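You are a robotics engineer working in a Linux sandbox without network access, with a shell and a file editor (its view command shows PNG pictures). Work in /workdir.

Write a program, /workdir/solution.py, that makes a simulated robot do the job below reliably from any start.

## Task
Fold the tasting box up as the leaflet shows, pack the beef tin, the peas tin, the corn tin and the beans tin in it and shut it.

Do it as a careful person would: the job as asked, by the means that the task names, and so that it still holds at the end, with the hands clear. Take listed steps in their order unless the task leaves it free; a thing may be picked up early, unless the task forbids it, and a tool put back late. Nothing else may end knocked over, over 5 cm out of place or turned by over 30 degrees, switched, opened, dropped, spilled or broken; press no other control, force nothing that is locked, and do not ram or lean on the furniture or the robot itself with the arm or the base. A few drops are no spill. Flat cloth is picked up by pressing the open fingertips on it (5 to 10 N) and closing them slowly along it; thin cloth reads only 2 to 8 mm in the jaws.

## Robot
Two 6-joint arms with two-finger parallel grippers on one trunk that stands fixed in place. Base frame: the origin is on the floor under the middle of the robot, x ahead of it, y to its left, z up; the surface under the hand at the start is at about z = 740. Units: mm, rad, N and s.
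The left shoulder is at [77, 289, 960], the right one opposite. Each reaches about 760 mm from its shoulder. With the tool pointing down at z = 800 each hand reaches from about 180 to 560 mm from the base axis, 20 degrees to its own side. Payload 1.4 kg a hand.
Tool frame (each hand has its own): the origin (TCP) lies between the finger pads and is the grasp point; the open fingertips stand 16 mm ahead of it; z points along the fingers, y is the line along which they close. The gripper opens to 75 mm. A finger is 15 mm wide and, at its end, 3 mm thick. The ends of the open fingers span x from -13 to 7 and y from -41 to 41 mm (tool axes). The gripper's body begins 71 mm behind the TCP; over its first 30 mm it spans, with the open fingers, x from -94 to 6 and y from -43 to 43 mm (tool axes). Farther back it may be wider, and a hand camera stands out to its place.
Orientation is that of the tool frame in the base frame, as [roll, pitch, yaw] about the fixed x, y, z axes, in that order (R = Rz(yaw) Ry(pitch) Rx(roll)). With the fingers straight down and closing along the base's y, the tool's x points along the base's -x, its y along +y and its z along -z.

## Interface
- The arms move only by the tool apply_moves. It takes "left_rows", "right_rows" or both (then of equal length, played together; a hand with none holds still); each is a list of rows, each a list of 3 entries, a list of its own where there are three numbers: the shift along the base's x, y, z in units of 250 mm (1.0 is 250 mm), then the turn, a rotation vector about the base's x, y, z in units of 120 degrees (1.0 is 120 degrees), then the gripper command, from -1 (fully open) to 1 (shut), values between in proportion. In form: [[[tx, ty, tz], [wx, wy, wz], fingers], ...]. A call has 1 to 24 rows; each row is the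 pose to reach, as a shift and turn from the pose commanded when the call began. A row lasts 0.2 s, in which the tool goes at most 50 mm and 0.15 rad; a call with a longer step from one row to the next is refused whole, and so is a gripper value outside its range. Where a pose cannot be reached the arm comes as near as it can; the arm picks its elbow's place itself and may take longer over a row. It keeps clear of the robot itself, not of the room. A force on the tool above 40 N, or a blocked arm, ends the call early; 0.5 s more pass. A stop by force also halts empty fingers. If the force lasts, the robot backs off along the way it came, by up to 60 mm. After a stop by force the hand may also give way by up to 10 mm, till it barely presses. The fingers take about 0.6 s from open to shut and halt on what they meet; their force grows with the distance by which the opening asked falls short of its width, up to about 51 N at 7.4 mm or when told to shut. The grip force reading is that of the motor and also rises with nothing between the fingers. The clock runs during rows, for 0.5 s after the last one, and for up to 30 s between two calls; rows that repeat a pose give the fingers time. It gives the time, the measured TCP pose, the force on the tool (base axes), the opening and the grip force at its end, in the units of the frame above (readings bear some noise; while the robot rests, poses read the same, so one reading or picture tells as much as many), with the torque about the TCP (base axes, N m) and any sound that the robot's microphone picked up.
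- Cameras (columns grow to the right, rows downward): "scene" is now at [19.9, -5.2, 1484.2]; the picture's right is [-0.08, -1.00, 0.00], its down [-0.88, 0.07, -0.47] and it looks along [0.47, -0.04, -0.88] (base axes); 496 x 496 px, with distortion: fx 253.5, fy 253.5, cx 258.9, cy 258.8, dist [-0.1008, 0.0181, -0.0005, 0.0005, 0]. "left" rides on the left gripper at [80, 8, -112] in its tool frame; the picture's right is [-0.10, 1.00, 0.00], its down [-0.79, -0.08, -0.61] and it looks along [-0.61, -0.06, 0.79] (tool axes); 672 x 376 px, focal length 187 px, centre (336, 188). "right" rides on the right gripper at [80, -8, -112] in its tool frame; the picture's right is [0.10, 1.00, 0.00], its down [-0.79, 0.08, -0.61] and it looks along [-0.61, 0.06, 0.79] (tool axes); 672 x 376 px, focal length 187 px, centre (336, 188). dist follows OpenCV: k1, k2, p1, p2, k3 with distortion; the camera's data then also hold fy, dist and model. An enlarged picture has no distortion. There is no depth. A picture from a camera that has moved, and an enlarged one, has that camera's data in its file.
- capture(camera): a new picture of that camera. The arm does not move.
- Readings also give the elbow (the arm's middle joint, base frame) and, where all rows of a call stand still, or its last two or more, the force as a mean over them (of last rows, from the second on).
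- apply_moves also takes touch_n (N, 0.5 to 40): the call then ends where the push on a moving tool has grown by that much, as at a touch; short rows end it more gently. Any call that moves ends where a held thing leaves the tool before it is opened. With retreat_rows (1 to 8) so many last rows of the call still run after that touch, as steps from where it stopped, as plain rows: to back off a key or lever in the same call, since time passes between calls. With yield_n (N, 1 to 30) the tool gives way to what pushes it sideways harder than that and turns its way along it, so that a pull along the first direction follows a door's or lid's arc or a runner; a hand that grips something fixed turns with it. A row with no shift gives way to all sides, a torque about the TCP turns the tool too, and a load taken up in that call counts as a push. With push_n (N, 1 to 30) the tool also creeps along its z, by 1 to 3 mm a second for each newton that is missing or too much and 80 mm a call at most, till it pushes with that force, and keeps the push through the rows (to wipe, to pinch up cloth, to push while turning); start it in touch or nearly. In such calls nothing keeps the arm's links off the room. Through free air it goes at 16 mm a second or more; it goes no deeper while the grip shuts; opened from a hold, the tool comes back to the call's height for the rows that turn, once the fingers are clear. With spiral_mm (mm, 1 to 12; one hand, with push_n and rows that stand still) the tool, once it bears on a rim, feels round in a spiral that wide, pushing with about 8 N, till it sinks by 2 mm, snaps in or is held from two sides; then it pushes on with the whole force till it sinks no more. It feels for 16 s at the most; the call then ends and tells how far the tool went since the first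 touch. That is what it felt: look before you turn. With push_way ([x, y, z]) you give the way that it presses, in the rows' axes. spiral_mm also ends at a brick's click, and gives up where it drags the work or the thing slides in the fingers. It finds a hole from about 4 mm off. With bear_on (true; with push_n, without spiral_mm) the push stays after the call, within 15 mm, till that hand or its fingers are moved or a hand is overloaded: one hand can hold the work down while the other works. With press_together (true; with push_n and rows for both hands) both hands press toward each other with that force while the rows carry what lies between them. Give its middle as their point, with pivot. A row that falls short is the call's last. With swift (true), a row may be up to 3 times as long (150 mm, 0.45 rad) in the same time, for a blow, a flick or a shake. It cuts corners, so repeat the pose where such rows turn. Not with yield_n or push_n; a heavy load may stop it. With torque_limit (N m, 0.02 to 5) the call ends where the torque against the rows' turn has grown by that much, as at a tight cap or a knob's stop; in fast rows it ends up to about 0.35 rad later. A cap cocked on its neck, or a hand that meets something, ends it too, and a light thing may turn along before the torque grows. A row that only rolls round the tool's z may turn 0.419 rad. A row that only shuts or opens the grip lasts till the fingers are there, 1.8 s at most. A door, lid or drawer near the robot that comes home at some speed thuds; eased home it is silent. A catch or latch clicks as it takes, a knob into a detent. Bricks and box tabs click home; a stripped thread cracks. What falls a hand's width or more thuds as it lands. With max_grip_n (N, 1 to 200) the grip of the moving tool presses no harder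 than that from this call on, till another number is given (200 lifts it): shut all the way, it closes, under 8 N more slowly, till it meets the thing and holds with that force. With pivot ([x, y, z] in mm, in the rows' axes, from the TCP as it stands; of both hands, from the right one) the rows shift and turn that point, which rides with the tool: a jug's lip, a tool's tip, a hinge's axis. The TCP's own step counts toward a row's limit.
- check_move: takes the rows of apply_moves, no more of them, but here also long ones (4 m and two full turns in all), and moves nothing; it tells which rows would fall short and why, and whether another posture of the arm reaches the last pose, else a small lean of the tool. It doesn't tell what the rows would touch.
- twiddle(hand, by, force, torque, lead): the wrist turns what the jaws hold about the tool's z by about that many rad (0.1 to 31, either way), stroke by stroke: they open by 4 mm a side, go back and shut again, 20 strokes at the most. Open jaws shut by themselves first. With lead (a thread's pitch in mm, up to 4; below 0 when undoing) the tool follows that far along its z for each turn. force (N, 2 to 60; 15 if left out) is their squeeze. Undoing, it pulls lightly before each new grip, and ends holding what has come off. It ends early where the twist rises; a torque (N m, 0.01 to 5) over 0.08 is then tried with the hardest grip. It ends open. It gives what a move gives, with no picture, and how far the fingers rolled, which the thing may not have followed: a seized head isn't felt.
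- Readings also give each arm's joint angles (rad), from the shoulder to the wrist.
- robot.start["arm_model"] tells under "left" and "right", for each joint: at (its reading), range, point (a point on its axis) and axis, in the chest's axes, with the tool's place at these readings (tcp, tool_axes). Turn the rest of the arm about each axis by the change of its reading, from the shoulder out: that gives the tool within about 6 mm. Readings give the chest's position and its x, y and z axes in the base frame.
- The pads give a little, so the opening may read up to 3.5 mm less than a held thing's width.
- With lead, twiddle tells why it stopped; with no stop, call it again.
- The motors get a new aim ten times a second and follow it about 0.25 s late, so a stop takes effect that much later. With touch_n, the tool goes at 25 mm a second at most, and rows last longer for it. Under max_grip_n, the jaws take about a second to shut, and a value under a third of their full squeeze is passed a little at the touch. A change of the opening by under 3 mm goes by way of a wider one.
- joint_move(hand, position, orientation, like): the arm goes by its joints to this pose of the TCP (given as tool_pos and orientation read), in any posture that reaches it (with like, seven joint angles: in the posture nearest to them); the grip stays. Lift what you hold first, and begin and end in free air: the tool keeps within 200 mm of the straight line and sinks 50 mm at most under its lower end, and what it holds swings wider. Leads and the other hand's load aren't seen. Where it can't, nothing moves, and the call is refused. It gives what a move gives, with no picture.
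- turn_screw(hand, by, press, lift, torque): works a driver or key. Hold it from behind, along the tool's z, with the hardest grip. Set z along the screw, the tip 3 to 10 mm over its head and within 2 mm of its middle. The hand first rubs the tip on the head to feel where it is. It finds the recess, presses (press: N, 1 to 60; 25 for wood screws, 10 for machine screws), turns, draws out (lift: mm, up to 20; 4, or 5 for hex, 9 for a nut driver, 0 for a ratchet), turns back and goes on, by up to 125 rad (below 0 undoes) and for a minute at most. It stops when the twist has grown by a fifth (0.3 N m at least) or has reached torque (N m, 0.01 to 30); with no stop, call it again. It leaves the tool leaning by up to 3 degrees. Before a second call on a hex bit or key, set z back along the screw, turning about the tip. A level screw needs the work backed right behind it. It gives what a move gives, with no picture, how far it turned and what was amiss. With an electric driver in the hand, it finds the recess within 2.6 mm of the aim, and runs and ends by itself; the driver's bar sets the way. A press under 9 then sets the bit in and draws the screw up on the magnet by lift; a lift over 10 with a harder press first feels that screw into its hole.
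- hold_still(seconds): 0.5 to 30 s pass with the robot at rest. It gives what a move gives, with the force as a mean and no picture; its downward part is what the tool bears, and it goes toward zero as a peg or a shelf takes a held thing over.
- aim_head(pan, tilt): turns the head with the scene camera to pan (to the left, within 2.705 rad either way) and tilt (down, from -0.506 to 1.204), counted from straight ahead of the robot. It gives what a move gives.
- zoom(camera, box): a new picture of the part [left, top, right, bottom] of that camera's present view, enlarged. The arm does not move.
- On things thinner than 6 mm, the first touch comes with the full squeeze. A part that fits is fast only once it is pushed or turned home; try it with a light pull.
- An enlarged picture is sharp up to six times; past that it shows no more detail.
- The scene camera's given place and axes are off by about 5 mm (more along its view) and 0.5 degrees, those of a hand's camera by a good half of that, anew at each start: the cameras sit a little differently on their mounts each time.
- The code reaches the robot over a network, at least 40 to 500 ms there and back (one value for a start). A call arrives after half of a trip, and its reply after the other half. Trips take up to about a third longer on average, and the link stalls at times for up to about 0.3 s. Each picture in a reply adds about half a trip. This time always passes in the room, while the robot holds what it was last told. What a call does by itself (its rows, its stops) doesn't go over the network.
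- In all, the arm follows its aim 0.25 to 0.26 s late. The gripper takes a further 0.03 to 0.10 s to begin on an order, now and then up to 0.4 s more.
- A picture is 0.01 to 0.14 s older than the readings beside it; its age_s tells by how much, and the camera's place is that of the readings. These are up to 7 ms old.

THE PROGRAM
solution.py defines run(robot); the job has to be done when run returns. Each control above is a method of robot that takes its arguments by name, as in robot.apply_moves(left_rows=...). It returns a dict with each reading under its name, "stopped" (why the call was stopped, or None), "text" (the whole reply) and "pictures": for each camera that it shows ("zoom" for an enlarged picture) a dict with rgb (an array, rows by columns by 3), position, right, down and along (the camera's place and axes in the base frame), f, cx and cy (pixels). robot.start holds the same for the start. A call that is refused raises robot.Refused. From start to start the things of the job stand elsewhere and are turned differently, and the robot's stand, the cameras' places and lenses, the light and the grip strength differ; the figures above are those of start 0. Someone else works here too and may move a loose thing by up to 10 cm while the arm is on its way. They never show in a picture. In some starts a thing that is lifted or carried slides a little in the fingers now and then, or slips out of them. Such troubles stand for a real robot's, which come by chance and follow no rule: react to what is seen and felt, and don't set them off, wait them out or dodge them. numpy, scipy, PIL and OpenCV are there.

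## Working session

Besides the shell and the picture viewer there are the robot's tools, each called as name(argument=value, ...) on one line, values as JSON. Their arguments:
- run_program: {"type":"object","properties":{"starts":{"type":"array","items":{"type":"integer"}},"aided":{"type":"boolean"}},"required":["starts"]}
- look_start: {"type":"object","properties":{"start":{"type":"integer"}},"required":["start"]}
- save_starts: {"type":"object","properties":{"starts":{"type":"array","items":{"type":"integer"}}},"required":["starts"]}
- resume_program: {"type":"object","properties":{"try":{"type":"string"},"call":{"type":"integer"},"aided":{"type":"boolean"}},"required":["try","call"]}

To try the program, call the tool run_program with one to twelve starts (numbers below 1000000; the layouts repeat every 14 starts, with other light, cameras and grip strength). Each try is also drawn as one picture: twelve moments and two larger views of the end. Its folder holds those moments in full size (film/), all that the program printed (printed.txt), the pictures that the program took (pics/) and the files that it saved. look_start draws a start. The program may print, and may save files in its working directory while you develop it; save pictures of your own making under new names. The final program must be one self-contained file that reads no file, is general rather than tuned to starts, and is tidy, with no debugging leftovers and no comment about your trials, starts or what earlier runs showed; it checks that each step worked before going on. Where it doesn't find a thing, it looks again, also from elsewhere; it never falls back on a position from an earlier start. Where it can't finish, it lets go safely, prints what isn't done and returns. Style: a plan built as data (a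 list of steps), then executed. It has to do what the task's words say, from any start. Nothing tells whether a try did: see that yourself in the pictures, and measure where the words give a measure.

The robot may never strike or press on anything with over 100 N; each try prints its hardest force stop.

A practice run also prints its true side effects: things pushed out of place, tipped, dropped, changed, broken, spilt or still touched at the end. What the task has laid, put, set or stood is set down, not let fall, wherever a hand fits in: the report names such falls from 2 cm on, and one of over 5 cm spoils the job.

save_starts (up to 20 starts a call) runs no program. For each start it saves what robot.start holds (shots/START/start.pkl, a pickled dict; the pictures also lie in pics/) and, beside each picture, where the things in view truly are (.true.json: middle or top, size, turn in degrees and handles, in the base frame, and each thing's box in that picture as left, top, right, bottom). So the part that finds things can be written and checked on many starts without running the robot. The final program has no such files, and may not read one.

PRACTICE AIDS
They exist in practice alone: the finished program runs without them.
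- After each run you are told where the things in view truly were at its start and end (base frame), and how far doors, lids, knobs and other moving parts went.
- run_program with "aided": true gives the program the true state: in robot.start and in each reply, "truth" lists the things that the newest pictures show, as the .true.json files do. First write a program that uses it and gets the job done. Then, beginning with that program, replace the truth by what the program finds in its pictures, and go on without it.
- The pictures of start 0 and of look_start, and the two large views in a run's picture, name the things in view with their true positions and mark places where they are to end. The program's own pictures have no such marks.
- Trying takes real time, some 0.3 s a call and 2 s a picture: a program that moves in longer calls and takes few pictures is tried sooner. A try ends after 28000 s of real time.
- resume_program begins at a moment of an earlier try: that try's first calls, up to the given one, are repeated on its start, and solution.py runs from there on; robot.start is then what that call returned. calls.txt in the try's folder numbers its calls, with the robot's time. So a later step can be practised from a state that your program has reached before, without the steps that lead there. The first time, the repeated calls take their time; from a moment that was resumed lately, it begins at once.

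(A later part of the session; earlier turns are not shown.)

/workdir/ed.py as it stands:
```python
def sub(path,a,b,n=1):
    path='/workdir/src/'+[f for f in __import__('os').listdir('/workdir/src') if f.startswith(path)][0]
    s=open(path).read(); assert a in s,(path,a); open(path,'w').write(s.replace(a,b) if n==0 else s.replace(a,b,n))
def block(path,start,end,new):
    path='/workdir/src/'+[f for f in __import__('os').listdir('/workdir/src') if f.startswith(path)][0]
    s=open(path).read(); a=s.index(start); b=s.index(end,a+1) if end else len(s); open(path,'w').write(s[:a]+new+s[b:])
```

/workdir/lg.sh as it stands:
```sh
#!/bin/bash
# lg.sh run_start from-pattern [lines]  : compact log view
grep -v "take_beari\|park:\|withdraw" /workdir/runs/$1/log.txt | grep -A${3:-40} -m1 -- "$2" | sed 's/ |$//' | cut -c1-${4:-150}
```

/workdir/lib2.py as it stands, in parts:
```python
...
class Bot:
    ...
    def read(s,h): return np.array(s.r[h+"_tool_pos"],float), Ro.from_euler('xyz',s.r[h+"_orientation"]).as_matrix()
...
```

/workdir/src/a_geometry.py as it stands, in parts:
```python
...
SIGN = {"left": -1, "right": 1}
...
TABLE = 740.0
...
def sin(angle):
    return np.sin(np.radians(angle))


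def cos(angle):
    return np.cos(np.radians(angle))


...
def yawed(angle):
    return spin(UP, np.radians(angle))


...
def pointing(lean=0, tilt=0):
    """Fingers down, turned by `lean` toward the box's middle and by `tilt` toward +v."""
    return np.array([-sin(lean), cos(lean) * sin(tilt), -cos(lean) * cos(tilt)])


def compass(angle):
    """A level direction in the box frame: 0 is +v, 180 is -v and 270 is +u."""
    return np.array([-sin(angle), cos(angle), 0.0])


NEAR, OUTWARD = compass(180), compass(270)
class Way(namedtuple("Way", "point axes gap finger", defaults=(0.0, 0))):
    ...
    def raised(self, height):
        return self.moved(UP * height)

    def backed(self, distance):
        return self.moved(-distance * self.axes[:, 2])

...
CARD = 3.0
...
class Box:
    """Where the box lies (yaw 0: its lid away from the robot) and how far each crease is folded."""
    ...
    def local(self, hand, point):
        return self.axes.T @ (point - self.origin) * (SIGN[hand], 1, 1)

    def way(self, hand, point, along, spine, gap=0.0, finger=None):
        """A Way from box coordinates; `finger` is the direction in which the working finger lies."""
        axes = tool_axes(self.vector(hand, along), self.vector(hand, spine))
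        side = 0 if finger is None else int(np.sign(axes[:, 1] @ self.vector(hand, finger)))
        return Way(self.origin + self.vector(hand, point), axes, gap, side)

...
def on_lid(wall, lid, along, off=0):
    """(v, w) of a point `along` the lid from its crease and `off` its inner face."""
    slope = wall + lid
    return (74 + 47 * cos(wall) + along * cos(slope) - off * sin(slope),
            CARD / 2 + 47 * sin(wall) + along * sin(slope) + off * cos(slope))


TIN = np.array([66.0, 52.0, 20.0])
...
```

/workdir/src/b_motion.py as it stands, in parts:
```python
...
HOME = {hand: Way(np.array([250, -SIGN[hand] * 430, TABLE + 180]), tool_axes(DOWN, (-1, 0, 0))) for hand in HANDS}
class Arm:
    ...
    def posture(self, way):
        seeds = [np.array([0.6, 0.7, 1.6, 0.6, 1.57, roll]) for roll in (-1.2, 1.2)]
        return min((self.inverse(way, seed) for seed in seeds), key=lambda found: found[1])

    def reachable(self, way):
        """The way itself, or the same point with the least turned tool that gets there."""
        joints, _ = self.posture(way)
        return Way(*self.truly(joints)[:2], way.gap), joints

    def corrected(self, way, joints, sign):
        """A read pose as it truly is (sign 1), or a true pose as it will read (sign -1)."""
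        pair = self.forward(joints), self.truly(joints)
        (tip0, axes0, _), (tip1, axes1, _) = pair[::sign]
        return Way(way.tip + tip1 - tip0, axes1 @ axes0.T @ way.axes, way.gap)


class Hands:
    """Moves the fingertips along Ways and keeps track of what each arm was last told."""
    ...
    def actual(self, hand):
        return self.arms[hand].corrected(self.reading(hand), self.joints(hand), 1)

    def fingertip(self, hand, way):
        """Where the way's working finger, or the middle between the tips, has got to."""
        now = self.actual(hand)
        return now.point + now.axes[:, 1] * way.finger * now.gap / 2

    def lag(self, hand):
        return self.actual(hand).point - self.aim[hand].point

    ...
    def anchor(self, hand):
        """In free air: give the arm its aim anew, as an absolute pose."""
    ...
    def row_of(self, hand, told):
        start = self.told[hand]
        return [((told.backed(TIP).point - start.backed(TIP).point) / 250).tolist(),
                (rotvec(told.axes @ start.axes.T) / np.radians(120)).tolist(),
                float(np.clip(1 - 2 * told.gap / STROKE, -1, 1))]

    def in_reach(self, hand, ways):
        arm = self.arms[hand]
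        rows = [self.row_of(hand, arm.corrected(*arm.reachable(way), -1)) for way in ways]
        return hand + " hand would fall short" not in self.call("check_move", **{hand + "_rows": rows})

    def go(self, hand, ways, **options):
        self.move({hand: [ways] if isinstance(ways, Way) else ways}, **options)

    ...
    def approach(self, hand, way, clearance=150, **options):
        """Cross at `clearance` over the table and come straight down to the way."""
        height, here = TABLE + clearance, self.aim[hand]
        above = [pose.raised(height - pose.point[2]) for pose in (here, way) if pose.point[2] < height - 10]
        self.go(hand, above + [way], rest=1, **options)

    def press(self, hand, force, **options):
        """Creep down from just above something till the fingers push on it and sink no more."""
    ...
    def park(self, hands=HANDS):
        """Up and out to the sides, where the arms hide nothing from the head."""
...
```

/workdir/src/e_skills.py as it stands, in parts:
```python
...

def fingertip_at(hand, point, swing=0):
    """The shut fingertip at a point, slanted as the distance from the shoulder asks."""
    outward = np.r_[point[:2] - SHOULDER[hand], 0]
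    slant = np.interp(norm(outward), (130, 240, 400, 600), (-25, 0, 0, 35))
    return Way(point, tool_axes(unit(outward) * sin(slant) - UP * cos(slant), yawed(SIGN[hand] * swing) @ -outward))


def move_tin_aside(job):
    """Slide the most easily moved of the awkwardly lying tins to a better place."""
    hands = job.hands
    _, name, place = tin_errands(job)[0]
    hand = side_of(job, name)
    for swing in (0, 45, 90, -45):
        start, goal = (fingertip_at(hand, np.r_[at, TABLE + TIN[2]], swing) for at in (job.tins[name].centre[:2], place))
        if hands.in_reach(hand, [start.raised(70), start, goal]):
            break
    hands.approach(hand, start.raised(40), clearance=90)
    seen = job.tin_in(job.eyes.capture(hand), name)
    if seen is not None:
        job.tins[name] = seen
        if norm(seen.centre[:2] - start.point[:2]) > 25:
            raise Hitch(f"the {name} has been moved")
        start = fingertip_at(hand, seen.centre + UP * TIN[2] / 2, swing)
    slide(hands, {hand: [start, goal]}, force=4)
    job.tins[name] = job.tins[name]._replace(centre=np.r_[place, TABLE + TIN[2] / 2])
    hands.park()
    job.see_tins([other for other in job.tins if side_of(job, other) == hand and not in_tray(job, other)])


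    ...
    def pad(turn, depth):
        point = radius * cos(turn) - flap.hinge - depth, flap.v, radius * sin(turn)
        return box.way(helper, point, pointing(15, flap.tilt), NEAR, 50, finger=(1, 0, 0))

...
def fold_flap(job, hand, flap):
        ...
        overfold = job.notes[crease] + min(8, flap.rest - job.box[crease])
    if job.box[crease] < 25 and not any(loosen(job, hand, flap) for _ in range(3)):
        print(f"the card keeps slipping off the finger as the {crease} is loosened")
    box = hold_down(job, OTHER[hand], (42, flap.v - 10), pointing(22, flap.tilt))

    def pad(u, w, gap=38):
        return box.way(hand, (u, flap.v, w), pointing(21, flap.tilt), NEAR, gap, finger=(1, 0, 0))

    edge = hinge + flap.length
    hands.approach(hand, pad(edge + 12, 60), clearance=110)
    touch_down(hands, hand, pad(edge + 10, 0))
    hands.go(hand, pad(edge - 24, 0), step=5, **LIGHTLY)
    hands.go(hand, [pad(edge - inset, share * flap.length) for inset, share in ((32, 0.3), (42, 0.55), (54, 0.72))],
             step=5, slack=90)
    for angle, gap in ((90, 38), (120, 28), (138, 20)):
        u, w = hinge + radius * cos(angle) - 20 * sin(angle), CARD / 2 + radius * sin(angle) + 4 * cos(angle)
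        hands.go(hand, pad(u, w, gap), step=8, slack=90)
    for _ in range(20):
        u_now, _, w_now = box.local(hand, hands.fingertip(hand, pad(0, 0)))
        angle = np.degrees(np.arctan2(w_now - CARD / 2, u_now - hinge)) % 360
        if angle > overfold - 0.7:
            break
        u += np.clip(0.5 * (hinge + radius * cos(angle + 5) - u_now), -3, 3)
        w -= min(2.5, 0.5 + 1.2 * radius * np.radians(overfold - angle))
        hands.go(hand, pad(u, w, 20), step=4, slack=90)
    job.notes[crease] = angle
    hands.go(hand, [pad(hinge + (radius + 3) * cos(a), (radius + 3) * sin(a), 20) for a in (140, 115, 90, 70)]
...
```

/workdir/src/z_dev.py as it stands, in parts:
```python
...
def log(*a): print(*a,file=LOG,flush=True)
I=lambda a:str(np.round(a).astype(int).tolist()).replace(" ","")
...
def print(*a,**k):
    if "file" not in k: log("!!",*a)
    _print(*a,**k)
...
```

```bash
cd /workdir && cat > s1.py <<'EOF'
import re,glob,sys
for f in sorted(glob.glob('runs/%s_start*/log.txt'%sys.argv[1])):
    L=open(f).read().split('\n'); step=''
    for i,l in enumerate(L):
        if l.startswith('==='): step=l[4:].split(' (')[0]
        if 'fold_flap:1156' in l and 'wing' in step:
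            g=lambda l:re.search(r'p\[(.*?)\] e\[(.*?)\]',l).groups()
            a=lambda l:(re.findall(r'[LR]W=(-?\d+)',l) or [''])[-1]
            see=[x for x in L[i-8:i] if 'SEE' in x][-1]
            print(f[14:16],step[15:20],see.split()[2][1:4],'w0',(re.findall(r'W=\d+/(\d+)',see) or ['?'])[-1],'|',*['%s e%s %s |'%(*g(x),a(x)) for x in L[i:i+4]])
EOF
python3 s1.py 077; grep -c "" runs/077_start*/printed.txt; for f in runs/077_start*/log.txt; do echo $f $(awk '/^=== /{s=$0} /^=== shut/{exit} /SEE/{n[s]++} END{}' $f) $(grep -c "fold_flap:1156" $f) $(grep -c "fold_back_:1207" $f) $(grep -c "fold_front:1189" $f) $(grep -c "loosen:1127" $f); done
```

```text
44 right 325 w0 11 | 95,192,4 e17,0,-3  | 84,192,23 e36,0,-11 41 | 82,192,25 e37,0,-11 46 | 67,191,19 e29,-1,-9 80 |
44 right 325 w0 ? | 82,192,6 e4,0,-1 42 | 63,191,26 e15,-1,-8 84 | 60,191,28 e16,-1,-7 91 | 54,190,25 e16,-2,-3 120 |
44 left  325 w0 10 | -96,192,3 e-18,0,-4  | -84,192,24 e-35,0,-10 46 | -80,192,27 e-36,0,-9 53 | -56,192,23 e-18,0,-5 118 |
45 right 326 w0 10 | 96,191,3 e17,-1,-4  | 84,192,23 e35,0,-11 45 | 77,192,28 e32,0,-8 59 | 51,192,25 e13,0,-3 126 |
45 left  327 w0 10 | -97,190,6 e-18,-2,-1  | -85,190,26 e-36,-2,-9 43 | -70,191,31 e-25,-1,-5 73 | -53,191,27 e-14,-1,-1 125 |
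46 right 322 w0 11 | 98,191,6 e19,-1,-1  | 69,192,28 e20,0,-6 76 | 66,192,29 e21,0,-6 84 | 57,192,26 e19,0,-3 122 |
46 left  323 w0 9 | -95,193,2 e-17,1,-4  | -84,193,20 e-35,1,-14 43 | -67,192,26 e-22,0,-9 74 | -60,192,22 e-22,0,-7 103 |
47 right 322 w0 11 | 98,191,6 e19,-1,-1  | 70,192,27 e21,0,-7 74 | 67,192,28 e23,0,-7 79 | 57,192,25 e19,0,-4 121 |
47 left  323 w0 9 | -97,191,4 e-19,-1,-2  | -85,191,24 e-37,-1,-10 43 | -78,191,30 e-33,-1,-6 60 | -52,191,26 e-14,-1,-3 128 |
48 right 325 w0 11 | 96,191,6 e18,-1,-1  | 71,191,29 e23,-1,-5 70 | 64,191,31 e20,-1,-5 82 | 53,191,26 e15,-1,-2 124 |
48 left  325 w0 10 | -97,191,4 e-19,-1,-3  | -87,192,21 e-38,0,-13 38 | -84,192,24 e-39,0,-12 45 | -86,191,22 e-48,-1,-7 48 |
48 left  326 w0 ? | -88,192,5 e-10,0,-2  | -67,191,24 e-18,-1,-11 95 | -65,191,26 e-21,-1,-10 81 | -61,191,21 e-22,-1,-7 109 |
49 right 327 w0 11 | 95,192,5 e17,0,-2  | 83,191,24 e35,-1,-10 43 | 80,191,27 e36,-1,-9 49 | 66,190,22 e28,-2,-6 82 |
49 left  327 w0 10 | -97,192,5 e-18,0,-2  | -84,192,25 e-36,0,-9 44 | -82,191,26 e-38,-1,-10 47 | -68,191,20 e-30,-1,-8 81 |
50 right 322 w0 11 | 98,193,4 e19,1,-2  | 80,192,22 e32,0,-13 55 | 65,192,25 e21,0,-10 81 | 59,192,22 e21,0,-6 117 |
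50 left  323 w0 10 | -97,192,6 e-19,0,-1  | -83,191,27 e-35,-1,-7 49 | -75,191,29 e-30,-1,-6 65 | -55,192,25 e-17,0,-3 122 |
51 right 360 w0 10 | 96,191,4 e17,-1,-3  | 80,191,27 e31,-1,-7 54 | 67,191,28 e22,-1,-7 77 | 55,191,23 e17,-1,-5 120 |
51 left  360 w0 9 | -96,192,5 e-18,0,-2  | -87,194,21 e-38,2,-13 32 | -85,194,21 e-41,2,-15 36 | -88,193,21 e-50,1,-8 39 |
51 left  362 w0 10 | -96,193,5 e-17,1,-2  | -85,195,24 e-36,3,-11 37 | -84,194,23 e-39,2,-13 40 | -86,193,21 e-48,1,-7 42 |
51 left  364 w0 10 | -96,192,5 e-18,0,-2  | -87,193,21 e-38,1,-14 34 | -84,193,24 e-39,1,-12 42 | -84,192,25 e-45,0,-3 94 |
52 right 322 w0 11 | 96,192,5 e17,0,-2  | 69,192,25 e21,0,-9 71 | 65,192,26 e20,0,-9 77 | 58,192,23 e20,0,-5 112 |
52 left  323 w0 10 | -97,191,4 e-18,-1,-3  | -86,191,23 e-37,-1,-12 41 | -82,191,26 e-37,-1,-9 50 | -59,191,23 e-21,-1,-5 113 |
53 right 323 w0 12 | 97,192,4 e19,0,-3  | 80,192,27 e31,0,-8 56 | 66,193,30 e22,1,-5 81 | 53,193,25 e15,1,-3 127 |
53 left  324 w0 10 | -97,192,5 e-19,0,-2  | -85,192,25 e-37,0,-9 44 | -68,192,31 e-24,0,-5 76 | -51,192,26 e-13,0,-2 129 |
54 right 329 w0 11 | 96,192,7 e18,0,0  | 79,192,27 e30,0,-7 56 | 66,191,30 e21,-1,-5 80 | 57,191,27 e19,-1,-1 115 |
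54 left  330 w0 10 | -96,192,4 e-17,0,-3  | -85,192,22 e-37,0,-12 38 | -76,192,27 e-32,0,-9 60 | -52,191,24 e-14,-1,-4 125 |
55 right 320 w0 11 | 97,192,3 e18,0,-3  | 81,192,22 e33,0,-12 52 | 66,191,26 e21,-1,-9 80 | 55,191,22 e17,-1,-6 123 |
55 left  321 w0 10 | -96,192,4 e-17,0,-3  | -86,192,21 e-38,0,-13 38 | -84,192,23 e-40,0,-13 42 | -87,191,20 e-49,-1,-9  |
55 left  324 w0 12 | -94,191,5 e-16,-1,-2  | -82,191,22 e-33,-1,-12 46 | -67,191,28 e-23,-1,-8 73 | -54,191,25 e-16,-1,-3 119 |
runs/077_start44/printed.txt:6
runs/077_start45/printed.txt:6
runs/077_start46/printed.txt:4
runs/077_start47/printed.txt:6
runs/077_start48/printed.txt:14
runs/077_start49/printed.txt:7
runs/077_start50/printed.txt:5
runs/077_start51/printed.txt:2
runs/077_start52/printed.txt:5
runs/077_start53/printed.txt:6
runs/077_start54/printed.txt:9
runs/077_start55/printed.txt:5
runs/077_start44/log.txt 5 2 2 5
runs/077_start45/log.txt 4 2 2 4
runs/077_start46/log.txt 4 2 2 5
runs/077_start47/log.txt 4 3 2 6
runs/077_start48/log.txt 5 2 2 4
runs/077_start49/log.txt 4 2 2 4
runs/077_start50/log.txt 4 2 2 5
runs/077_start51/log.txt 6 2 2 7
runs/077_start52/log.txt 4 2 2 5
runs/077_start53/log.txt 4 2 2 4
runs/077_start54/log.txt 4 3 2 5
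runs/077_start55/log.txt 5 2 2 6
```

```bash
cd /workdir && grep -h "SHORT" runs/07[347]_start*/log.txt | sed -E 's/^\[[0-9]+\] ([a-z_]+):[0-9]+ .*SHORT ([a-z]+) hand would fall short: row [0-9, ]+\(row [0-9]+: ([^;]*);.*/\1 \2 \3/' | cut -c1-100 | sort | uniq -c | sort -rn | head -20; grep -H "move_tin.*SHORT\|slide:.*SHORT" runs/07[347]_start*/log.txt | cut -c1-260 | head -5; grep -n "in_reach" -A3 runs/073_start14/solution.py | head -20; cat mk.py
```

```text
     31 shut_lid left the arm would meet the other arm
      9 free_hand right the arm would meet the other arm
      6 draw_lid_o right the arm would meet the robot's body
      4 side_view right the arm would meet the robot's body
      4 park left the arm would meet the other arm
      4 free_hand left the arm would meet the other arm
      3 shut_lid right the arm would meet the robot's body
      2 fold_tuck right the arm would meet the other arm
      1 withdraw right the arm would meet the robot's body
367:    def in_reach(self, hand, ways):
368-        arm = self.arms[hand]
369-        rows = [self.row_of(hand, arm.corrected(*arm.reachable(way), -1)) for way in ways]
370-        return hand + " hand would fall short" not in self.call("check_move", **{hand + "_rows": rows})
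--
1024:        if hands.in_reach(hand, [start.raised(70), start, goal]):
1025-            break
1026-    hands.approach(hand, start.raised(40), clearance=90)
1027-    seen = job.tin_in(job.eyes.capture(hand), name)
--
1695:    while f.f_code.co_name in("call","_call","move","go","settle","approach","press","grip","lift","anchor","capture","zoom","<lambda>","in_reach","placed","<listcomp>","<genexpr>"): f=f.f_back
1696-    return "%s:%d"%(f.f_code.co_name[:10],f.f_lineno)
1697-_call=Hands.call
1698-def call(s,control,**kw):
#!/usr/bin/env python3
# mk.py [final] [KEY=value ...] [resume=RUNDIR:step-substring]
import sys,glob,pickle,numpy as np,py_compile
src=''.join(open(f).read() for f in sorted(glob.glob('/workdir/src/[a-y]_*.py')))
if 'final' not in sys.argv:
    o=dict(CHECK='False',TRUE_ANGLES='False',TRUE_TINS='False',TIPS='False',TRIES='9',CALS='None',STOP_AFTER='None',RESUME='None')
    def plain(x):
        if isinstance(x,dict): return {k:plain(v) for k,v in x.items()}
        if isinstance(x,(list,tuple)): return [plain(v) for v in x]
        return x.tolist() if hasattr(x,'tolist') else x
    extra=''
    for a in sys.argv[1:]:
        k,v=a.split('=',1)
        if k=='resume':
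            d,name=v.split(':'); f=open(glob.glob(f'/workdir/runs/{d}*/state.pkl')[0],'rb')
            while name not in (st:=pickle.load(f))['step']: pass
            def plain(x):
                if isinstance(x,dict): return {k:plain(v) for k,v in x.items()}
                if isinstance(x,(list,tuple)): return [plain(v) for v in x]
                return x.tolist() if hasattr(x,'tolist') else x
            o['RESUME']=repr(plain(st)); print('resume at call',st['n'],st['step'])
        elif k=='cals': o['CALS']=repr(plain(pickle.load(open('/workdir/data/cals.pkl','rb'))))
        elif k=='exp': extra=open(v).read()
        else: o[k]=v
    src+='\n'+''.join(f'{k}={v}\n' for k,v in o.items())+open('/workdir/src/z_dev.py').read()+extra
open('/workdir/solution.py','w').write(src); py_compile.compile('/workdir/solution.py',doraise=True)
```

```bash
cd /workdir && cat > p3.py <<'EOF'
from ed import *
block('b_','    def in_reach(self','    def go(self','')
sub('e_','''    for swing in (0, 45, 90, -45):
        start, goal = (fingertip_at(hand, np.r_[at, TABLE + TIN[2]], swing) for at in (job.tins[name].centre[:2], place))
        if hands.in_reach(hand, [start.raised(70), start, goal]):
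            break
''','''    start, goal = (fingertip_at(hand, np.r_[at, TABLE + TIN[2]]) for at in (job.tins[name].centre[:2], place))
''')
sub('e_','UP * TIN[2] / 2, swing)','UP * TIN[2] / 2)')
sub('e_','def fingertip_at(hand, point, swing=0):','def fingertip_at(hand, point):')
sub('e_','yawed(SIGN[hand] * swing) @ -outward))','-outward))')
sub('e_','''    edge = hinge + flap.length
    hands.approach(hand, pad(edge + 12, 60), clearance=110)''','''    def reached():
        return box.local(hand, hands.fingertip(hand, pad(0, 0)))

    edge, lift = hinge + flap.length, 0
    hands.approach(hand, pad(edge + 12, 60), clearance=110)''')
sub('e_','''    for angle, gap in ((90, 38), (120, 28), (138, 20)):
        u, w = hinge + radius * cos(angle) - 20 * sin(angle), CARD / 2 + radius * sin(angle) + 4 * cos(angle)
        hands.go(hand, pad(u, w, gap), step=8, slack=90)
''','''    while lift < 15 and (short := radius - reached()[2]) > 4:
        lift += min(short, 6)
        hands.go(hand, pad(edge - 54, radius + lift), step=5, slack=90)
    for angle, gap, share in ((90, 38, 1), (120, 28, 0.3), (138, 20, 0)):
        u, w = hinge + radius * cos(angle) - 20 * sin(angle), CARD / 2 + radius * sin(angle) + 4 * cos(angle)
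        hands.go(hand, pad(u, w + share * lift, gap), step=8, slack=90)
''')
sub('e_','u_now, _, w_now = box.local(hand, hands.fingertip(hand, pad(0, 0)))','u_now, _, w_now = reached()')
EOF
python3 p3.py && cat > x8.py <<'EOF'

def run(robot):
    h=Hands(robot); h.park()
    def rows(hand,ways):
        a=h.arms[hand]; return [h.row_of(hand,a.corrected(*a.reachable(w),-1)) for w in ways]
    def ok(**ways):
        t=robot.check_move(**{k+"_rows":rows(k,v) for k,v in ways.items()})["text"]
        return "ok" if "every row is in reach" in t else "body" if "robot's body" in t else "arm" if "other arm" in t else t[:80]
    def hook(box,slope):
        wall,lid=27,0; upright=min(90,max(wall,slope-lid)); lean,tilt=np.interp(slope,(35,90),(36,22)),np.interp(slope,(35,70,95,150),(5,12,12,5))
        v,w=on_lid(upright,slope-upright,136); down=max(slope,90+tilt)
        return box.way("right",(10,v-26*cos(down)+2*sin(down),w-26*sin(down)-2*cos(down)),pointing(lean,tilt),OUTWARD,75,finger=(0,1,0))
    for lean,tilt,sp in [(45,0,180),(45,-10,180),(45,-20,180),(45,0,200),(45,-10,200),(45,0,220),(40,-10,180),(40,-20,180),(35,-15,180),(50,-10,180),(45,-10,160)]:
        out=[]
        for y in (-25,0,25):
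            for x in range(360,255,-5):
                box=Box(x,y,0); w=box.way("left",(62,-71,45),pointing(lean,tilt),compass(sp))
                r=ok(left=[w.raised(100),w.raised(50),w])
                if r!="ok": break
            out.append((x,r))
        res=[]
        for u in (66,56,46,36):
            box=Box(330,0,0); w=box.way("left",(u,-71,45),pointing(lean,tilt),compass(sp))
            res.append(ok(left=[w.raised(100),w]+[w]*7,right=[HOME["right"].raised(60)]+[hook(box,s) for s in (27,60,90,110,130,145,156,160)]))
        log(lean,tilt,sp,out,res,"miss %.1f"%h.arms["left"].posture(w)[1])
EOF
./mk.py exp=x8.py
```

```text
(no output)
```

run_program(starts=[46], aided=true)

```text
start 46: the program ran to its end; ended at 255 s after 579 calls; force stops 0; side effects: none; picture: runs/078_start46/film.png
truly, at the start (base frame, mm): tasting box middle [457.0, -46.0, 741.0], turned -125.0 degrees; beef tin middle [292.0, 147.0, 750.0], turned -72.0 degrees; tasting box inside top [459.0, -47.0, 743.0], turned -125.0 degrees; peas tin middle [520.0, 190.0, 750.0], turned 34.0 degrees; corn tin middle [252.0, -255.0, 750.0], turned 31.0 degrees; beans tin middle [458.0, -276.0, 750.0], turned -97.0 degrees; tasting box right side middle [394.0, -137.0, 741.0], turned to 0.0 degrees (shut 90.0, open 0.0); tasting box right front ear middle [312.0, -80.0, 741.0], turned to -0.0 degrees (shut 90.0, open 0.0); tasting box right back ear middle [475.0, -192.0, 741.0], turned to 0.0 degrees (shut 90.0, open 0.0); tasting box inner wall middle [333.0, 40.0, 741.0], turned to 0.0 degrees (shut 90.0, open 0.0); tasting box front wall middle [377.0, 10.0, 741.0], turned to -0.0 degrees (shut 90.0, open 0.0); tasting box wall top middle [355.0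, 25.0, 741.0], turned to -0.0 degrees (shut 90.0, open 0.0); tasting box back wall middle [538.0, -102.0, 741.0], turned to -0.0 degrees (shut 90.0, open 0.0); tasting box left front ear middle [438.0, 101.0, 741.0], turned to -0.0 degrees (shut 90.0, open 0.0); tasting box right lid wing middle [559.0, -238.0, 741.0], turned to 0.0 degrees (shut 90.0, open 0.0); tasting box lid middle [614.0, -155.0, 741.0], turned to 0.0 degrees (shut 90.0, open 0.0)
truly, at the end (base frame, mm): tasting box middle [457.0, -46.0, 741.0], turned -125.0 degrees; beef tin middle [292.0, 147.0, 750.0], turned -72.0 degrees; tasting box inside top [459.0, -47.0, 743.0], turned -125.0 degrees; peas tin middle [520.0, 190.0, 750.0], turned 34.0 degrees; corn tin middle [252.0, -255.0, 750.0], turned 31.0 degrees; beans tin middle [458.0, -276.0, 750.0], turned -97.0 degrees; tasting box right side middle [394.0, -137.0, 741.0], turned to 0.0 degrees (shut 90.0, open 0.0); tasting box right back ear middle [475.0, -192.0, 741.0], turned to 0.0 degrees (shut 90.0, open 0.0); tasting box right front ear middle [312.0, -80.0, 741.0], turned to -0.0 degrees (shut 90.0, open 0.0); tasting box right lid wing middle [559.0, -238.0, 741.0], turned to 0.0 degrees (shut 90.0, open 0.0); catch beaker middle [616.0, -540.0, 779.0], turned -90.0 degrees; cup bracket middle [559.0, -655.0, 744.0], turned -90.0 degrees; tasting box left front ear middle [438.0, 101.0, 741.0], turned to -0.0 degrees (shut 90.0, open 0.0); tasting box inner wall middle [333.0, 40.0, 741.0], turned to 0.0 degrees (shut 90.0, open 0.0)
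truly, parts that move: tasting box right side turns from 90 (shut) to 0 (open) degrees: 0 at the start, 0 to 0 on the way, 0 at the end; tasting box right front ear turns from 90 (shut) to 0 (open) degrees: -0 at the start, -0 to -0 on the way, -0 at the end; tasting box right back ear turns from 90 (shut) to 0 (open) degrees: 0 at the start, 0 to 0 on the way, 0 at the end; tasting box inner wall turns from 90 (shut) to 0 (open) degrees: 0 at the start, 0 to 0 on the way, 0 at the end; tasting box front wall turns from 90 (shut) to 0 (open) degrees: -0 at the start, -0 to -0 on the way, -0 at the end; tasting box wall top turns from 90 (shut) to 0 (open) degrees: -0 at the start, -0 to -0 on the way, -0 at the end; tasting box back wall turns from 90 (shut) to 0 (open) degrees: -0 at the start, -0 to -0 on the way, -0 at the end; tasting box left front ear turns from 90 (shut) to 0 (open) degrees: -0 at the start, -0 to -0 on the way, -0 at the end
```

```bash
cd /workdir && grep -v "park" runs/078_start46/log.txt | cut -c1-200; grep -h "arm near the robot's body\|hand on something outside" runs/077_start{46,48,52,53,55}/log.txt | cut -c1-200 | head; for s in 48 52 53; do ./lg.sh 077_start$s "=== shut the lid" 14 200 | grep -v TIN; done
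```

```text
45 0 180 [(315, 'body'), (315, 'body'), (320, 'body')] ['ok', 'ok', 'ok', 'ok'] miss 0.0
45 -10 180 [(260, 'ok'), (260, 'ok'), (260, 'ok')] ['ok', 'ok', 'ok', 'ok'] miss 0.0
45 -20 180 [(260, 'ok'), (260, 'ok'), (260, 'ok')] ['ok', 'ok', 'ok', 'ok'] miss 0.0
45 0 200 [(325, 'body'), (325, 'body'), (325, 'body')] ['ok', 'ok', 'ok', 'ok'] miss 0.0
45 -10 200 [(300, 'body'), (300, 'body'), (305, 'body')] ['ok', 'ok', 'ok', 'ok'] miss 0.0
45 0 220 [(320, 'body'), (320, 'body'), (320, 'body')] ['ok', 'ok', 'ok', 'ok'] miss 0.0
40 -10 180 [(260, 'ok'), (260, 'ok'), (260, 'ok')] ['ok', 'ok', 'ok', 'ok'] miss 0.0
40 -20 180 [(260, 'ok'), (260, 'ok'), (260, 'ok')] ['ok', 'ok', 'ok', 'ok'] miss 0.0
35 -15 180 [(260, 'ok'), (260, 'ok'), (260, 'ok')] ['ok', 'ok', 'ok', 'ok'] miss 0.0
50 -10 180 [(305, 'body'), (305, 'body'), (305, 'body')] ['ok', 'ok', 'ok', 'ok'] miss 0.0
45 -10 160 [(260, 'ok'), (260, 'ok'), (260, 'ok')] ['ok', 'ok', 'ok', 'ok'] miss 0.0
[1187] draw_lid_o:1542 r p[417,-82,180] e[354,-299,44] F[0,1,1] o75 | STOP stopped in row 1 (left hand): the arm was blocked (arm near the robot's body); the commanded pose is now the m
!! shut the lid: stopped in row 1 (left hand): the arm was blocked (arm near the robot's body); the commanded pose is now the measured one
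[1208] draw_lid_o:1542 r p[412,-89,184] e[349,-305,46] F[0,0,2] o0 | STOP stopped in row 2 (left hand): the arm was blocked (arm near the robot's body); the commanded pose is now the m
!! shut the lid: stopped in row 2 (left hand): the arm was blocked (arm near the robot's body); the commanded pose is now the measured one
[1229] draw_lid_o:1542 r p[410,-92,184] e[347,-305,43] F[0,-1,1] o0 | STOP stopped in row 2 (left hand): the arm was blocked (arm near the robot's body); the commanded pose is now the m
!! shut the lid: stopped in row 2 (left hand): the arm was blocked (arm near the robot's body); the commanded pose is now the measured one
[1212] draw_lid_o:1546 r p[10,71,153] e[0,69,7] F[2,-3,-1] o75 | LID=8 TK=64 STOP stopped in row 18 (left hand): the arm was blocked (arm near the robot's body); the commanded pose is now the 
!! shut the lid: stopped in row 18 (left hand): the arm was blocked (arm near the robot's body); the commanded pose is now the measured one
[1214] free_hand:1678 r p[10,71,153] e[-10,6,-57] F[0,0,0] o75 | STOP stopped in row 1 (left hand): the arm was blocked (arm near the robot's body); the commanded pose is now the m
!! while withdrawing: stopped in row 1 (left hand): the arm was blocked (arm near the robot's body); the commanded pose is now the measured one
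=== shut the lid (call 1197, 2494 s real, 1250 s robot)
=== fold the tuck flap (call 1197, 2494 s real, 1250 s robot)
[1199] hold_down:1095 l p[-69,-70,104] e[-3,-1,-1] F[0,-1,2] o0
[1201] hold_down:1096 l p[-68,-68,59] e[-2,1,-1] F[-1,0,2] o0
[1203] hold_down:1097 l p[-62,-71,45] e[4,-2,-15] F[0,0,6] o0 | box[338,4,2] peas[314,42,3]
[1204] SEE [335.5,-1.2,0.9] d[-2.5,-5.2,-1.1] mis0.4 LBE=91/82 RBE=92/83 RW=99/91 1s
[1206] draw_lid_o:1542 r p[65,217,136] e[2,0,1] F[0,0,1] o75
[1208] draw_lid_o:1543 r p[11,220,63] e[1,-4,1] F[3,-6,1] o75
[1210] draw_lid_o:1544 r p[12,203,60] e[2,3,-1] F[-1,7,0] o75 | TK=68
[1212] draw_lid_o:1546 r p[10,71,153] e[0,69,7] F[2,-3,-1] o75 | LID=8 TK=64 STOP stopped in row 18 (left hand): the arm was blocked (arm near the robot's body); the commanded pose is now the 
!! shut the lid: stopped in row 18 (left hand): the arm was blocked (arm near the robot's body); the commanded pose is now the measured one
[1214] free_hand:1678 r p[10,71,153] e[-10,6,-57] F[0,0,0] o75 | STOP stopped in row 1 (left hand): the arm was blocked (arm near the robot's body); the commanded pose is now the m
[1216] free_hand:1678 r p[11,72,154] e[-10,6,-56] F[0,0,-1] o75 | STOP stopped in row 1 (left hand): the arm was blocked (arm near the robot's body); the commanded pose is now the m
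[1218] free_hand:1678 r p[11,72,154] e[-10,6,-56] F[0,0,-1] o75 | STOP stopped in row 1 (left hand): the arm was blocked (arm near the robot's body); the commanded pose is now the m
[1220] side_view:862 r p[10,72,154] e[-190,82,94] F[1,0,-1] o70 | STOP stopped in row 1 (left hand): the arm was blocked (arm near the robot's body); the commanded pose is now the m
=== shut the lid (call 1188, 2385 s real, 1204 s robot)
=== fold the tuck flap (call 1188, 2385 s real, 1204 s robot)
[1190] hold_down:1095 l p[-69,-70,105] e[-3,-1,0] F[0,-1,1] o0
[1192] hold_down:1096 l p[-69,-70,59] e[-3,-1,-1] F[-1,-1,1] o0
[1194] hold_down:1097 l p[-62,-71,45] e[4,-2,-15] F[-1,-1,6] o0 | box[334,-11,2] peas[308,24,3]
[1195] SEE [332.5,-10.8,1.6] d[-1.5,0.2,-0.4] mis0.3 LBE=93/85 RBE=93/83 RW=96/91 2s
[1197] draw_lid_o:1542 r p[419,-86,216] e[356,-301,76] F[0,-1,1] o75 | STOP stopped in row 4 (left hand): the arm was blocked (arm near the robot's body); the commanded pose is now the m
!! shut the lid: stopped in row 4 (left hand): the arm was blocked (arm near the robot's body); the commanded pose is now the measured one
[1199] free_hand:1678 r p[421,-83,240] e[3,4,-2] F[-1,-2,-1] o75
[1201] free_hand:1680 l p[-84,-64,56] e[-1,5,-21] F[1,1,-2] o0
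[1207] side_view:862 r p[202,-11,59] e[2,-1,-1] F[-2,0,1] o0
[1212] SEE [332.5,-11.0,1.6] d[-1.5,0.0,-0.4] mis0.3 BW=28/28 LID=3/-1 TK=65/64 LBE=93/85 RBE=93/83 RW=96/91 7s
=== fold the tuck flap (call 1212, 2428 s real, 1226 s robot)
[1214] hold_down:1095 l p[-68,-70,104] e[-2,-1,-1] F[-1,1,2] o0
[1216] hold_down:1096 l p[-68,-69,59] e[-2,0,-1] F[0,0,2] o0
=== shut the lid (call 1149, 2507 s real, 1317 s robot)
=== fold the tuck flap (call 1149, 2507 s real, 1317 s robot)
[1151] hold_down:1095 l p[-69,-67,106] e[-3,2,1] F[0,0,2] o0
[1153] hold_down:1096 l p[-68,-69,60] e[-2,0,0] F[0,1,1] o0
[1155] hold_down:1097 l p[-62,-70,45] e[4,-1,-15] F[0,0,7] o0 | box[333,-8,3] peas[311,29,3]
[1156] SEE [326.2,-7.0,2.5] d[-6.8,1.0,-0.5] mis0.3 LBE=96/83 RBE=92/84 RW=98/92 1s
[1158] draw_lid_o:1542 r p[418,-98,181] e[355,-313,42] F[0,1,1] o74 | STOP stopped in row 2 (left hand): the arm was blocked (hand on something outside); the commanded pose is now the m
!! shut the lid: stopped in row 2 (left hand): the arm was blocked (hand on something outside); the commanded pose is now the measured one
[1160] free_hand:1680 l p[-82,-64,59] e[1,5,-18] F[1,1,-2] o0
[1165] side_view:862 r p[203,-8,60] e[3,2,0] F[-1,0,2] o0
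[1170] SEE [325.5,-8.0,2.8] d[-7.5,0.0,-0.2] mis0.4 BW=25/29 LID=9/-1 TK=65/65 LBE=96/83 RBE=92/84 RW=98/92 8s
=== fold the tuck flap (call 1170, 2540 s real, 1340 s robot)
[1172] hold_down:1095 l p[-71,-67,104] e[-5,2,-1] F[0,0,2] o0
[1174] hold_down:1096 l p[-67,-70,60] e[-1,-1,0] F[-2,0,3] o0
[1176] hold_down:1097 l p[-61,-71,45] e[5,-2,-15] F[-1,0,7] o0 | box[334,-10,4] beef[375,30,3] corn[376,-44,3] beans[311,-49,3]
```

```bash
cd /workdir && for s in 48 52 54; do ./lg.sh 077_start$s "=== raise the back" 16 170 | grep -v TIN | grep "hold_down\|!!"; done; grep -h -A5 "=== raise the back\|=== fold the tuck" runs/077_start4[4-7]/log.txt | grep "hold_down:1097" | cut -c1-100; echo; ./lg.sh 077_start44 "=== shut the lid" 75 150 | grep -v TIN | tail -52
```

```text
[913] hold_down:1095 l p[-41,-22,59] e[-3,0,-1] F[0,-1,2] o0
[915] hold_down:1096 l p[-39,-23,15] e[-1,-1,0] F[-1,-1,2] o0
[917] hold_down:1097 l p[-39,-23,2] e[-1,-1,-13] F[-1,-1,8] o0 | STOP stopped in row 4 (left hand): the force on the tool passed its limit at 40 N (the readings are from 
!! raise the back wall: stopped in row 4 (left hand): the force on the tool passed its limit at 40 N (the readings are from after the stop); the commanded pose is now the
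[925] hold_down:1095 l p[-40,-24,61] e[-2,-2,1] F[0,0,1] o0
[927] hold_down:1096 l p[-40,-23,15] e[-2,-1,0] F[0,-1,2] o0
[929] hold_down:1097 l p[-43,-26,-3] e[-5,-4,-18] F[-8,-8,36] o0
[904] hold_down:1095 l p[-41,-23,60] e[-3,-1,0] F[-1,1,2] o0
[906] hold_down:1096 l p[-40,-22,15] e[-2,0,0] F[0,0,1] o0
[908] hold_down:1097 l p[-40,-21,2] e[-2,1,-13] F[1,1,5] o0 | box[326,0,-1] STOP stopped in row 4 (left hand): the force on the tool passed its limit at 41 N (the reading
!! raise the back wall: stopped in row 4 (left hand): the force on the tool passed its limit at 41 N (the readings are from after the stop); the commanded pose is now the
[916] hold_down:1095 l p[-41,-23,61] e[-3,-1,1] F[0,0,1] o0
[918] hold_down:1096 l p[-40,-22,16] e[-2,0,1] F[0,-1,2] o0
[920] hold_down:1097 l p[-43,-25,-3] e[-5,-3,-18] F[-7,-7,32] o0
[977] hold_down:1095 l p[-41,-22,60] e[-3,0,0] F[0,0,2] o0
[979] hold_down:1096 l p[-40,-23,16] e[-2,-1,1] F[0,0,2] o0
[981] hold_down:1097 l p[-41,-23,2] e[-3,-1,-13] F[0,0,9] o0 | STOP stopped in row 4 (left hand): the force on the tool passed its limit at 43 N (the readings are from af
!! raise the back wall: stopped in row 4 (left hand): the force on the tool passed its limit at 43 N (the readings are from after the stop); the commanded pose is now the
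[989] hold_down:1095 l p[-42,-23,61] e[-4,-1,1] F[0,0,2] o0
[991] hold_down:1096 l p[-40,-22,17] e[-2,0,2] F[0,0,2] o0
[993] hold_down:1097 l p[-44,-25,-3] e[-6,-3,-18] F[-8,-9,34] o0
[901] hold_down:1097 l p[-43,-24,-4] e[-5,-2,-19] F[-8,-7,36] o0 |
[943] hold_down:1097 l p[-43,-25,-3] e[-5,-3,-18] F[-7,-7,33] o0 |
[1177] hold_down:1097 l p[-62,-71,45] e[4,-2,-15] F[0,0,7] o0 | box[336,-7,2]
[1232] hold_down:1097 l p[-44,-26,22] e[-6,-4,7] F[-2,-2,9] o0 |
[1302] hold_down:1097 l p[-61,-71,45] e[5,-2,-15] F[0,1,6] o0 | box[339,-7,2] peas[315,26,3] corn[37
[850] hold_down:1097 l p[-43,-25,-1] e[-5,-3,-16] F[-7,-7,32] o0 |
[894] hold_down:1097 l p[-42,-25,-1] e[-4,-3,-16] F[-8,-7,32] o0 |
[1211] hold_down:1097 l p[-59,-71,47] e[7,-2,-13] F[0,0,7] o0 | box[330,-11,3] beef[371,26,3] peas[3
[1261] hold_down:1097 l p[-60,-71,47] e[6,-2,-13] F[0,1,8] o0 |
[902] hold_down:1097 l p[-43,-26,-2] e[-5,-4,-17] F[-7,-7,31] o0 |
[944] hold_down:1097 l p[-43,-25,-3] e[-5,-3,-18] F[-8,-7,32] o0 |
[1184] hold_down:1097 l p[-62,-72,46] e[4,-3,-14] F[-1,0,6] o0 | box[337,-13,1] peas[311,24,3]
[1205] hold_down:1097 l p[-63,-71,45] e[3,-2,-15] F[0,1,7] o0 | beef[373,21,3] beans[314,-51,3]
[1226] hold_down:1097 l p[-61,-71,45] e[5,-2,-15] F[0,1,6] o0 | box[337,-16,2] peas[311,20,3] corn[3
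[933] hold_down:1097 l p[-43,-25,-2] e[-5,-3,-17] F[-8,-7,34] o0 |
[975] hold_down:1097 l p[-43,-24,-2] e[-5,-2,-17] F[-8,-8,34] o0 |
[1213] hold_down:1097 l p[-60,-72,48] e[6,-3,-12] F[0,-1,7] o0 | box[343,-13,1] peas[314,25,3] beans
[1265] hold_down:1097 l p[-60,-72,48] e[6,-3,-12] F[0,-2,7] o0 | box[337,-18,0]
[1323] hold_down:1097 l p[-60,-71,48] e[6,-2,-12] F[0,0,7] o0 | box[330,-22,-2]

[1212] free_hand:1680 l p[-20,96,78] e[3,3,-5] F[0,0,-2] o0 | LID=49
[1216] free_hand:1678 r p[421,-97,207] e[2,3,-3] F[0,1,-1] o75
[1221] side_view:862 r p[202,-12,61] e[2,-2,1] F[1,-1,3] o0 | BW=49 LID=37
[1226] SEE [330.8,-8.2,1.1] d[-1.2,1.8,0.1] mis0.3 BW=53/49 LID=34/37 TK=35/64 RW=96/91 11s
=== fold the tuck flap (call 1226, 2499 s real, 1285 s robot)
=== raise the back wall (call 1226, 2499 s real, 1285 s robot)
[1228] hold_down:1095 l p[-42,-25,60] e[-4,-3,0] F[0,0,2] o0
[1230] hold_down:1096 l p[-45,-27,20] e[-7,-5,5] F[-7,-6,29] o0
[1232] hold_down:1097 l p[-44,-26,22] e[-6,-4,7] F[-2,-2,9] o0
[1233] SEE [331.0,-8.2,1.1] d[-1.0,1.8,0.1] mis0.3 BW=53/49 TK=35/64 RW=96/91 1s
[1235] fold_tuck:1394 r p[52,94,23] e[-18,2,23] F[10,-2,25] o75 | BW=8 LID=80 RW=94 peas[309,25,3]
[1237] fold_tuck:1395 r p[-5,141,18] e[-30,42,71] F[-2,3,4] o75 | BW=1 RBE=70 LID=87 RW=109 box[345,-1,19] beef[374,44,3] peas[313,25,3] corn[389,-27,
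!! fold the tuck flap: stopped in row 5 (right hand): the force on the tool passed its limit at 44 N (the readings are from after the stop); the comma
[1239] free_hand:1678 r p[23,128,196] e[8,-8,-14] F[-1,1,-1] o75 | BW=13 RW=93 box[338,-8,12] beef[371,34,3] peas[308,21,3] corn[378,-39,3] beans[320,
[1241] free_hand:1680 l p[-45,-24,83] e[9,6,0] F[0,-1,-1] o0
[1246] SEE [336.5,-5.5,12.8] d[-1.5,2.5,0.8] mis0.3 BW=21/13 LID=34/87 TK=66/64 RBE=94/70 3s
[1248] slide_box:1072 r p[85,-2,79] e[-1,-2,2] F[0,-1,2] o36 | RBE=74
[1250] slide_box:1073 r p[86,-1,34] e[-1,-1,2] F[1,-1,2] o36
[1252] slide_box:1073 r p[86,-1,32] e[-1,-2,2] F[1,-3,0] o36
[1254] slide_box:1074 r p[86,-1,31] e[-1,-2,1] F[-1,1,2] o2
[1256] slide_box:1075 r p[78,-17,31] e[-1,1,1] F[-1,3,3] o2 | box[338,-2,1] beef[378,32,3] peas[315,32,3] corn[372,-41,3] beans[313,-40,3]
[1258] slide_box:1076 r p[78,-17,31] e[-2,1,1] F[0,-1,0] o36
[1262] SEE [337.8,0.0,1.3] d[-0.2,2.0,0.3] mis0.5 BW=21/12 LID=34/87 RS=90/89 RBE=94/74 2s
[1264] hold_down:1095 l p[-68,-69,103] e[-2,0,-2] F[0,0,2] o0
[1266] hold_down:1096 l p[-68,-69,60] e[-2,0,0] F[0,0,1] o0
[1268] hold_down:1097 l p[-61,-72,45] e[5,-3,-15] F[0,0,7] o0 | box[339,-4,2]
[1269] SEE [338.0,-1.2,1.8] d[-1.0,2.8,-0.2] mis0.7 BW=21/12 LID=34/87 RBE=94/74 2s
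[1271] draw_lid_o:1542 r p[60,173,174] e[4,-2,-4] F[-2,6,0] o75 | LID=40
[1273] draw_lid_o:1543 r p[10,185,103] e[0,-3,1] F[3,-6,-1] o75
[1275] draw_lid_o:1544 r p[11,164,96] e[1,0,-2] F[-2,5,0] o75 | LID=43
[1277] draw_lid_o:1546 r p[10,15,144] e[0,3,0] F[-3,3,2] o75 | LID=90 TK=72
[1278] GLANCE [338.0,-2.2,1.9] d[0.0,1.8,-0.1] mis0.1 BW=23/12 LID=83/90
[1280] draw_lid_o:1546 r p[11,-61,94] e[2,2,2] F[1,0,2] o75 | BW=15 RBE=76
[1281] GLANCE [338.0,-2.5,2.3] d[0.0,2.5,0.3] mis0.3 BW=1/15 LID=56/90
!! shut the lid: the lid has not come along with the finger
[1283] free_hand:1678 r p[13,-58,209] e[-5,7,-1] F[1,0,-1] o75
[1285] free_hand:1680 l p[-84,-65,56] e[-2,6,-21] F[1,0,-2] o0
[1291] side_view:862 r p[202,-11,61] e[2,-1,1] F[0,1,1] o0 | LID=47
[1296] SEE [336.5,-2.5,1.9] d[-1.5,2.5,-0.1] mis0.4 BW=20/15 LID=40/47 TK=70/72 RBE=94/76 7s
=== fold the tuck flap (call 1296, 2661 s real, 1378 s robot)
[1298] hold_down:1095 l p[-68,-69,104] e[-2,0,-1] F[0,1,2] o0
[1300] hold_down:1096 l p[-67,-69,59] e[-1,0,-1] F[0,0,2] o0
[1302] hold_down:1097 l p[-61,-71,45] e[5,-2,-15] F[0,1,6] o0 | box[339,-7,2] peas[315,26,3] corn[373,-45,3] beans[314,-46,3]
[1303] SEE [337.8,-4.5,2.5] d[-1.2,2.5,0.5] mis0.2 BW=20/15 LID=40/47 RBE=94/76 1s
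[1305] draw_lid_o:1542 r p[58,162,182] e[3,-2,-2] F[-1,4,1] o75 | TK=64 beef[378,28,3]
[1307] draw_lid_o:1543 r p[10,176,109] e[0,-2,2] F[1,-2,0] o75
[1309] draw_lid_o:1544 r p[11,152,99] e[1,-2,-4] F[-2,4,-1] o75
[1311] draw_lid_o:1546 r p[8,23,143] e[-2,5,0] F[-2,4,2] o75 | LID=88 TK=72
[1312] GLANCE [338.2,-4.8,2.8] d[-0.8,2.2,0.8] mis0.1 BW=18/15 LID=88/88
[1314] draw_lid_o:1546 r p[12,-62,93] e[3,1,1] F[1,0,2] o75 | BW=18 RBE=79
[1315] GLANCE [338.2,-5.0,3.0] d[-0.8,2.0,1.0] mis0.3 BW=3/18 LID=57/88
!! shut the lid: the lid has not come along with the finger
```

```bash
cd /workdir && cat > x8.py <<'EOF'

def run(robot):
    h=Hands(robot); h.park()
    for x,lean,tilt,force in [(332,45,0,14),(345,45,0,14),(332,45,-10,14),(332,45,-10,8),(310,45,-10,8),(385,45,-10,8)]:
        box=Box(x,-10,0); w=box.way("left",(72,-69,14),pointing(lean,tilt),NEAR); log("--",x,lean,tilt,force)
        try:
            h.approach("left",w.raised(45)); h.go("left",w,step=15,rest=1); h.press("left",force,bear_on=True)
            for k in range(2):
                h.go("right",HOME["right"].raised(200),step=12); log("   left F",I(h.reply["left_force"]),I(h.actual("left").point)); h.go("right",HOME["right"],step=20)
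        except Hitch as e: log("!!",e)
        try: h.go("left",h.aim["left"].backed(70),slack=90); h.anchor("left"); log("  lag",I(h.lag("left")))
        except Hitch as e: log("!!",e)
    for force in (14,11,8):
        w=Box(324,0,0).way("left",(38,-22,15),pointing(25,9),OUTWARD); log("-- tray",force)
        try: h.approach("left",w.raised(45)); h.go("left",w,step=15,rest=1); h.press("left",force,bear_on=True); h.go("right",HOME["right"].raised(100),step=12); log("   left F",I(h.reply["left_force"]))
        except Hitch as e: log("!!",e)
        h.go("left",h.aim["left"].backed(70),slack=90); h.anchor("left")
EOF
./mk.py exp=x8.py
```

```text
(no output)
```

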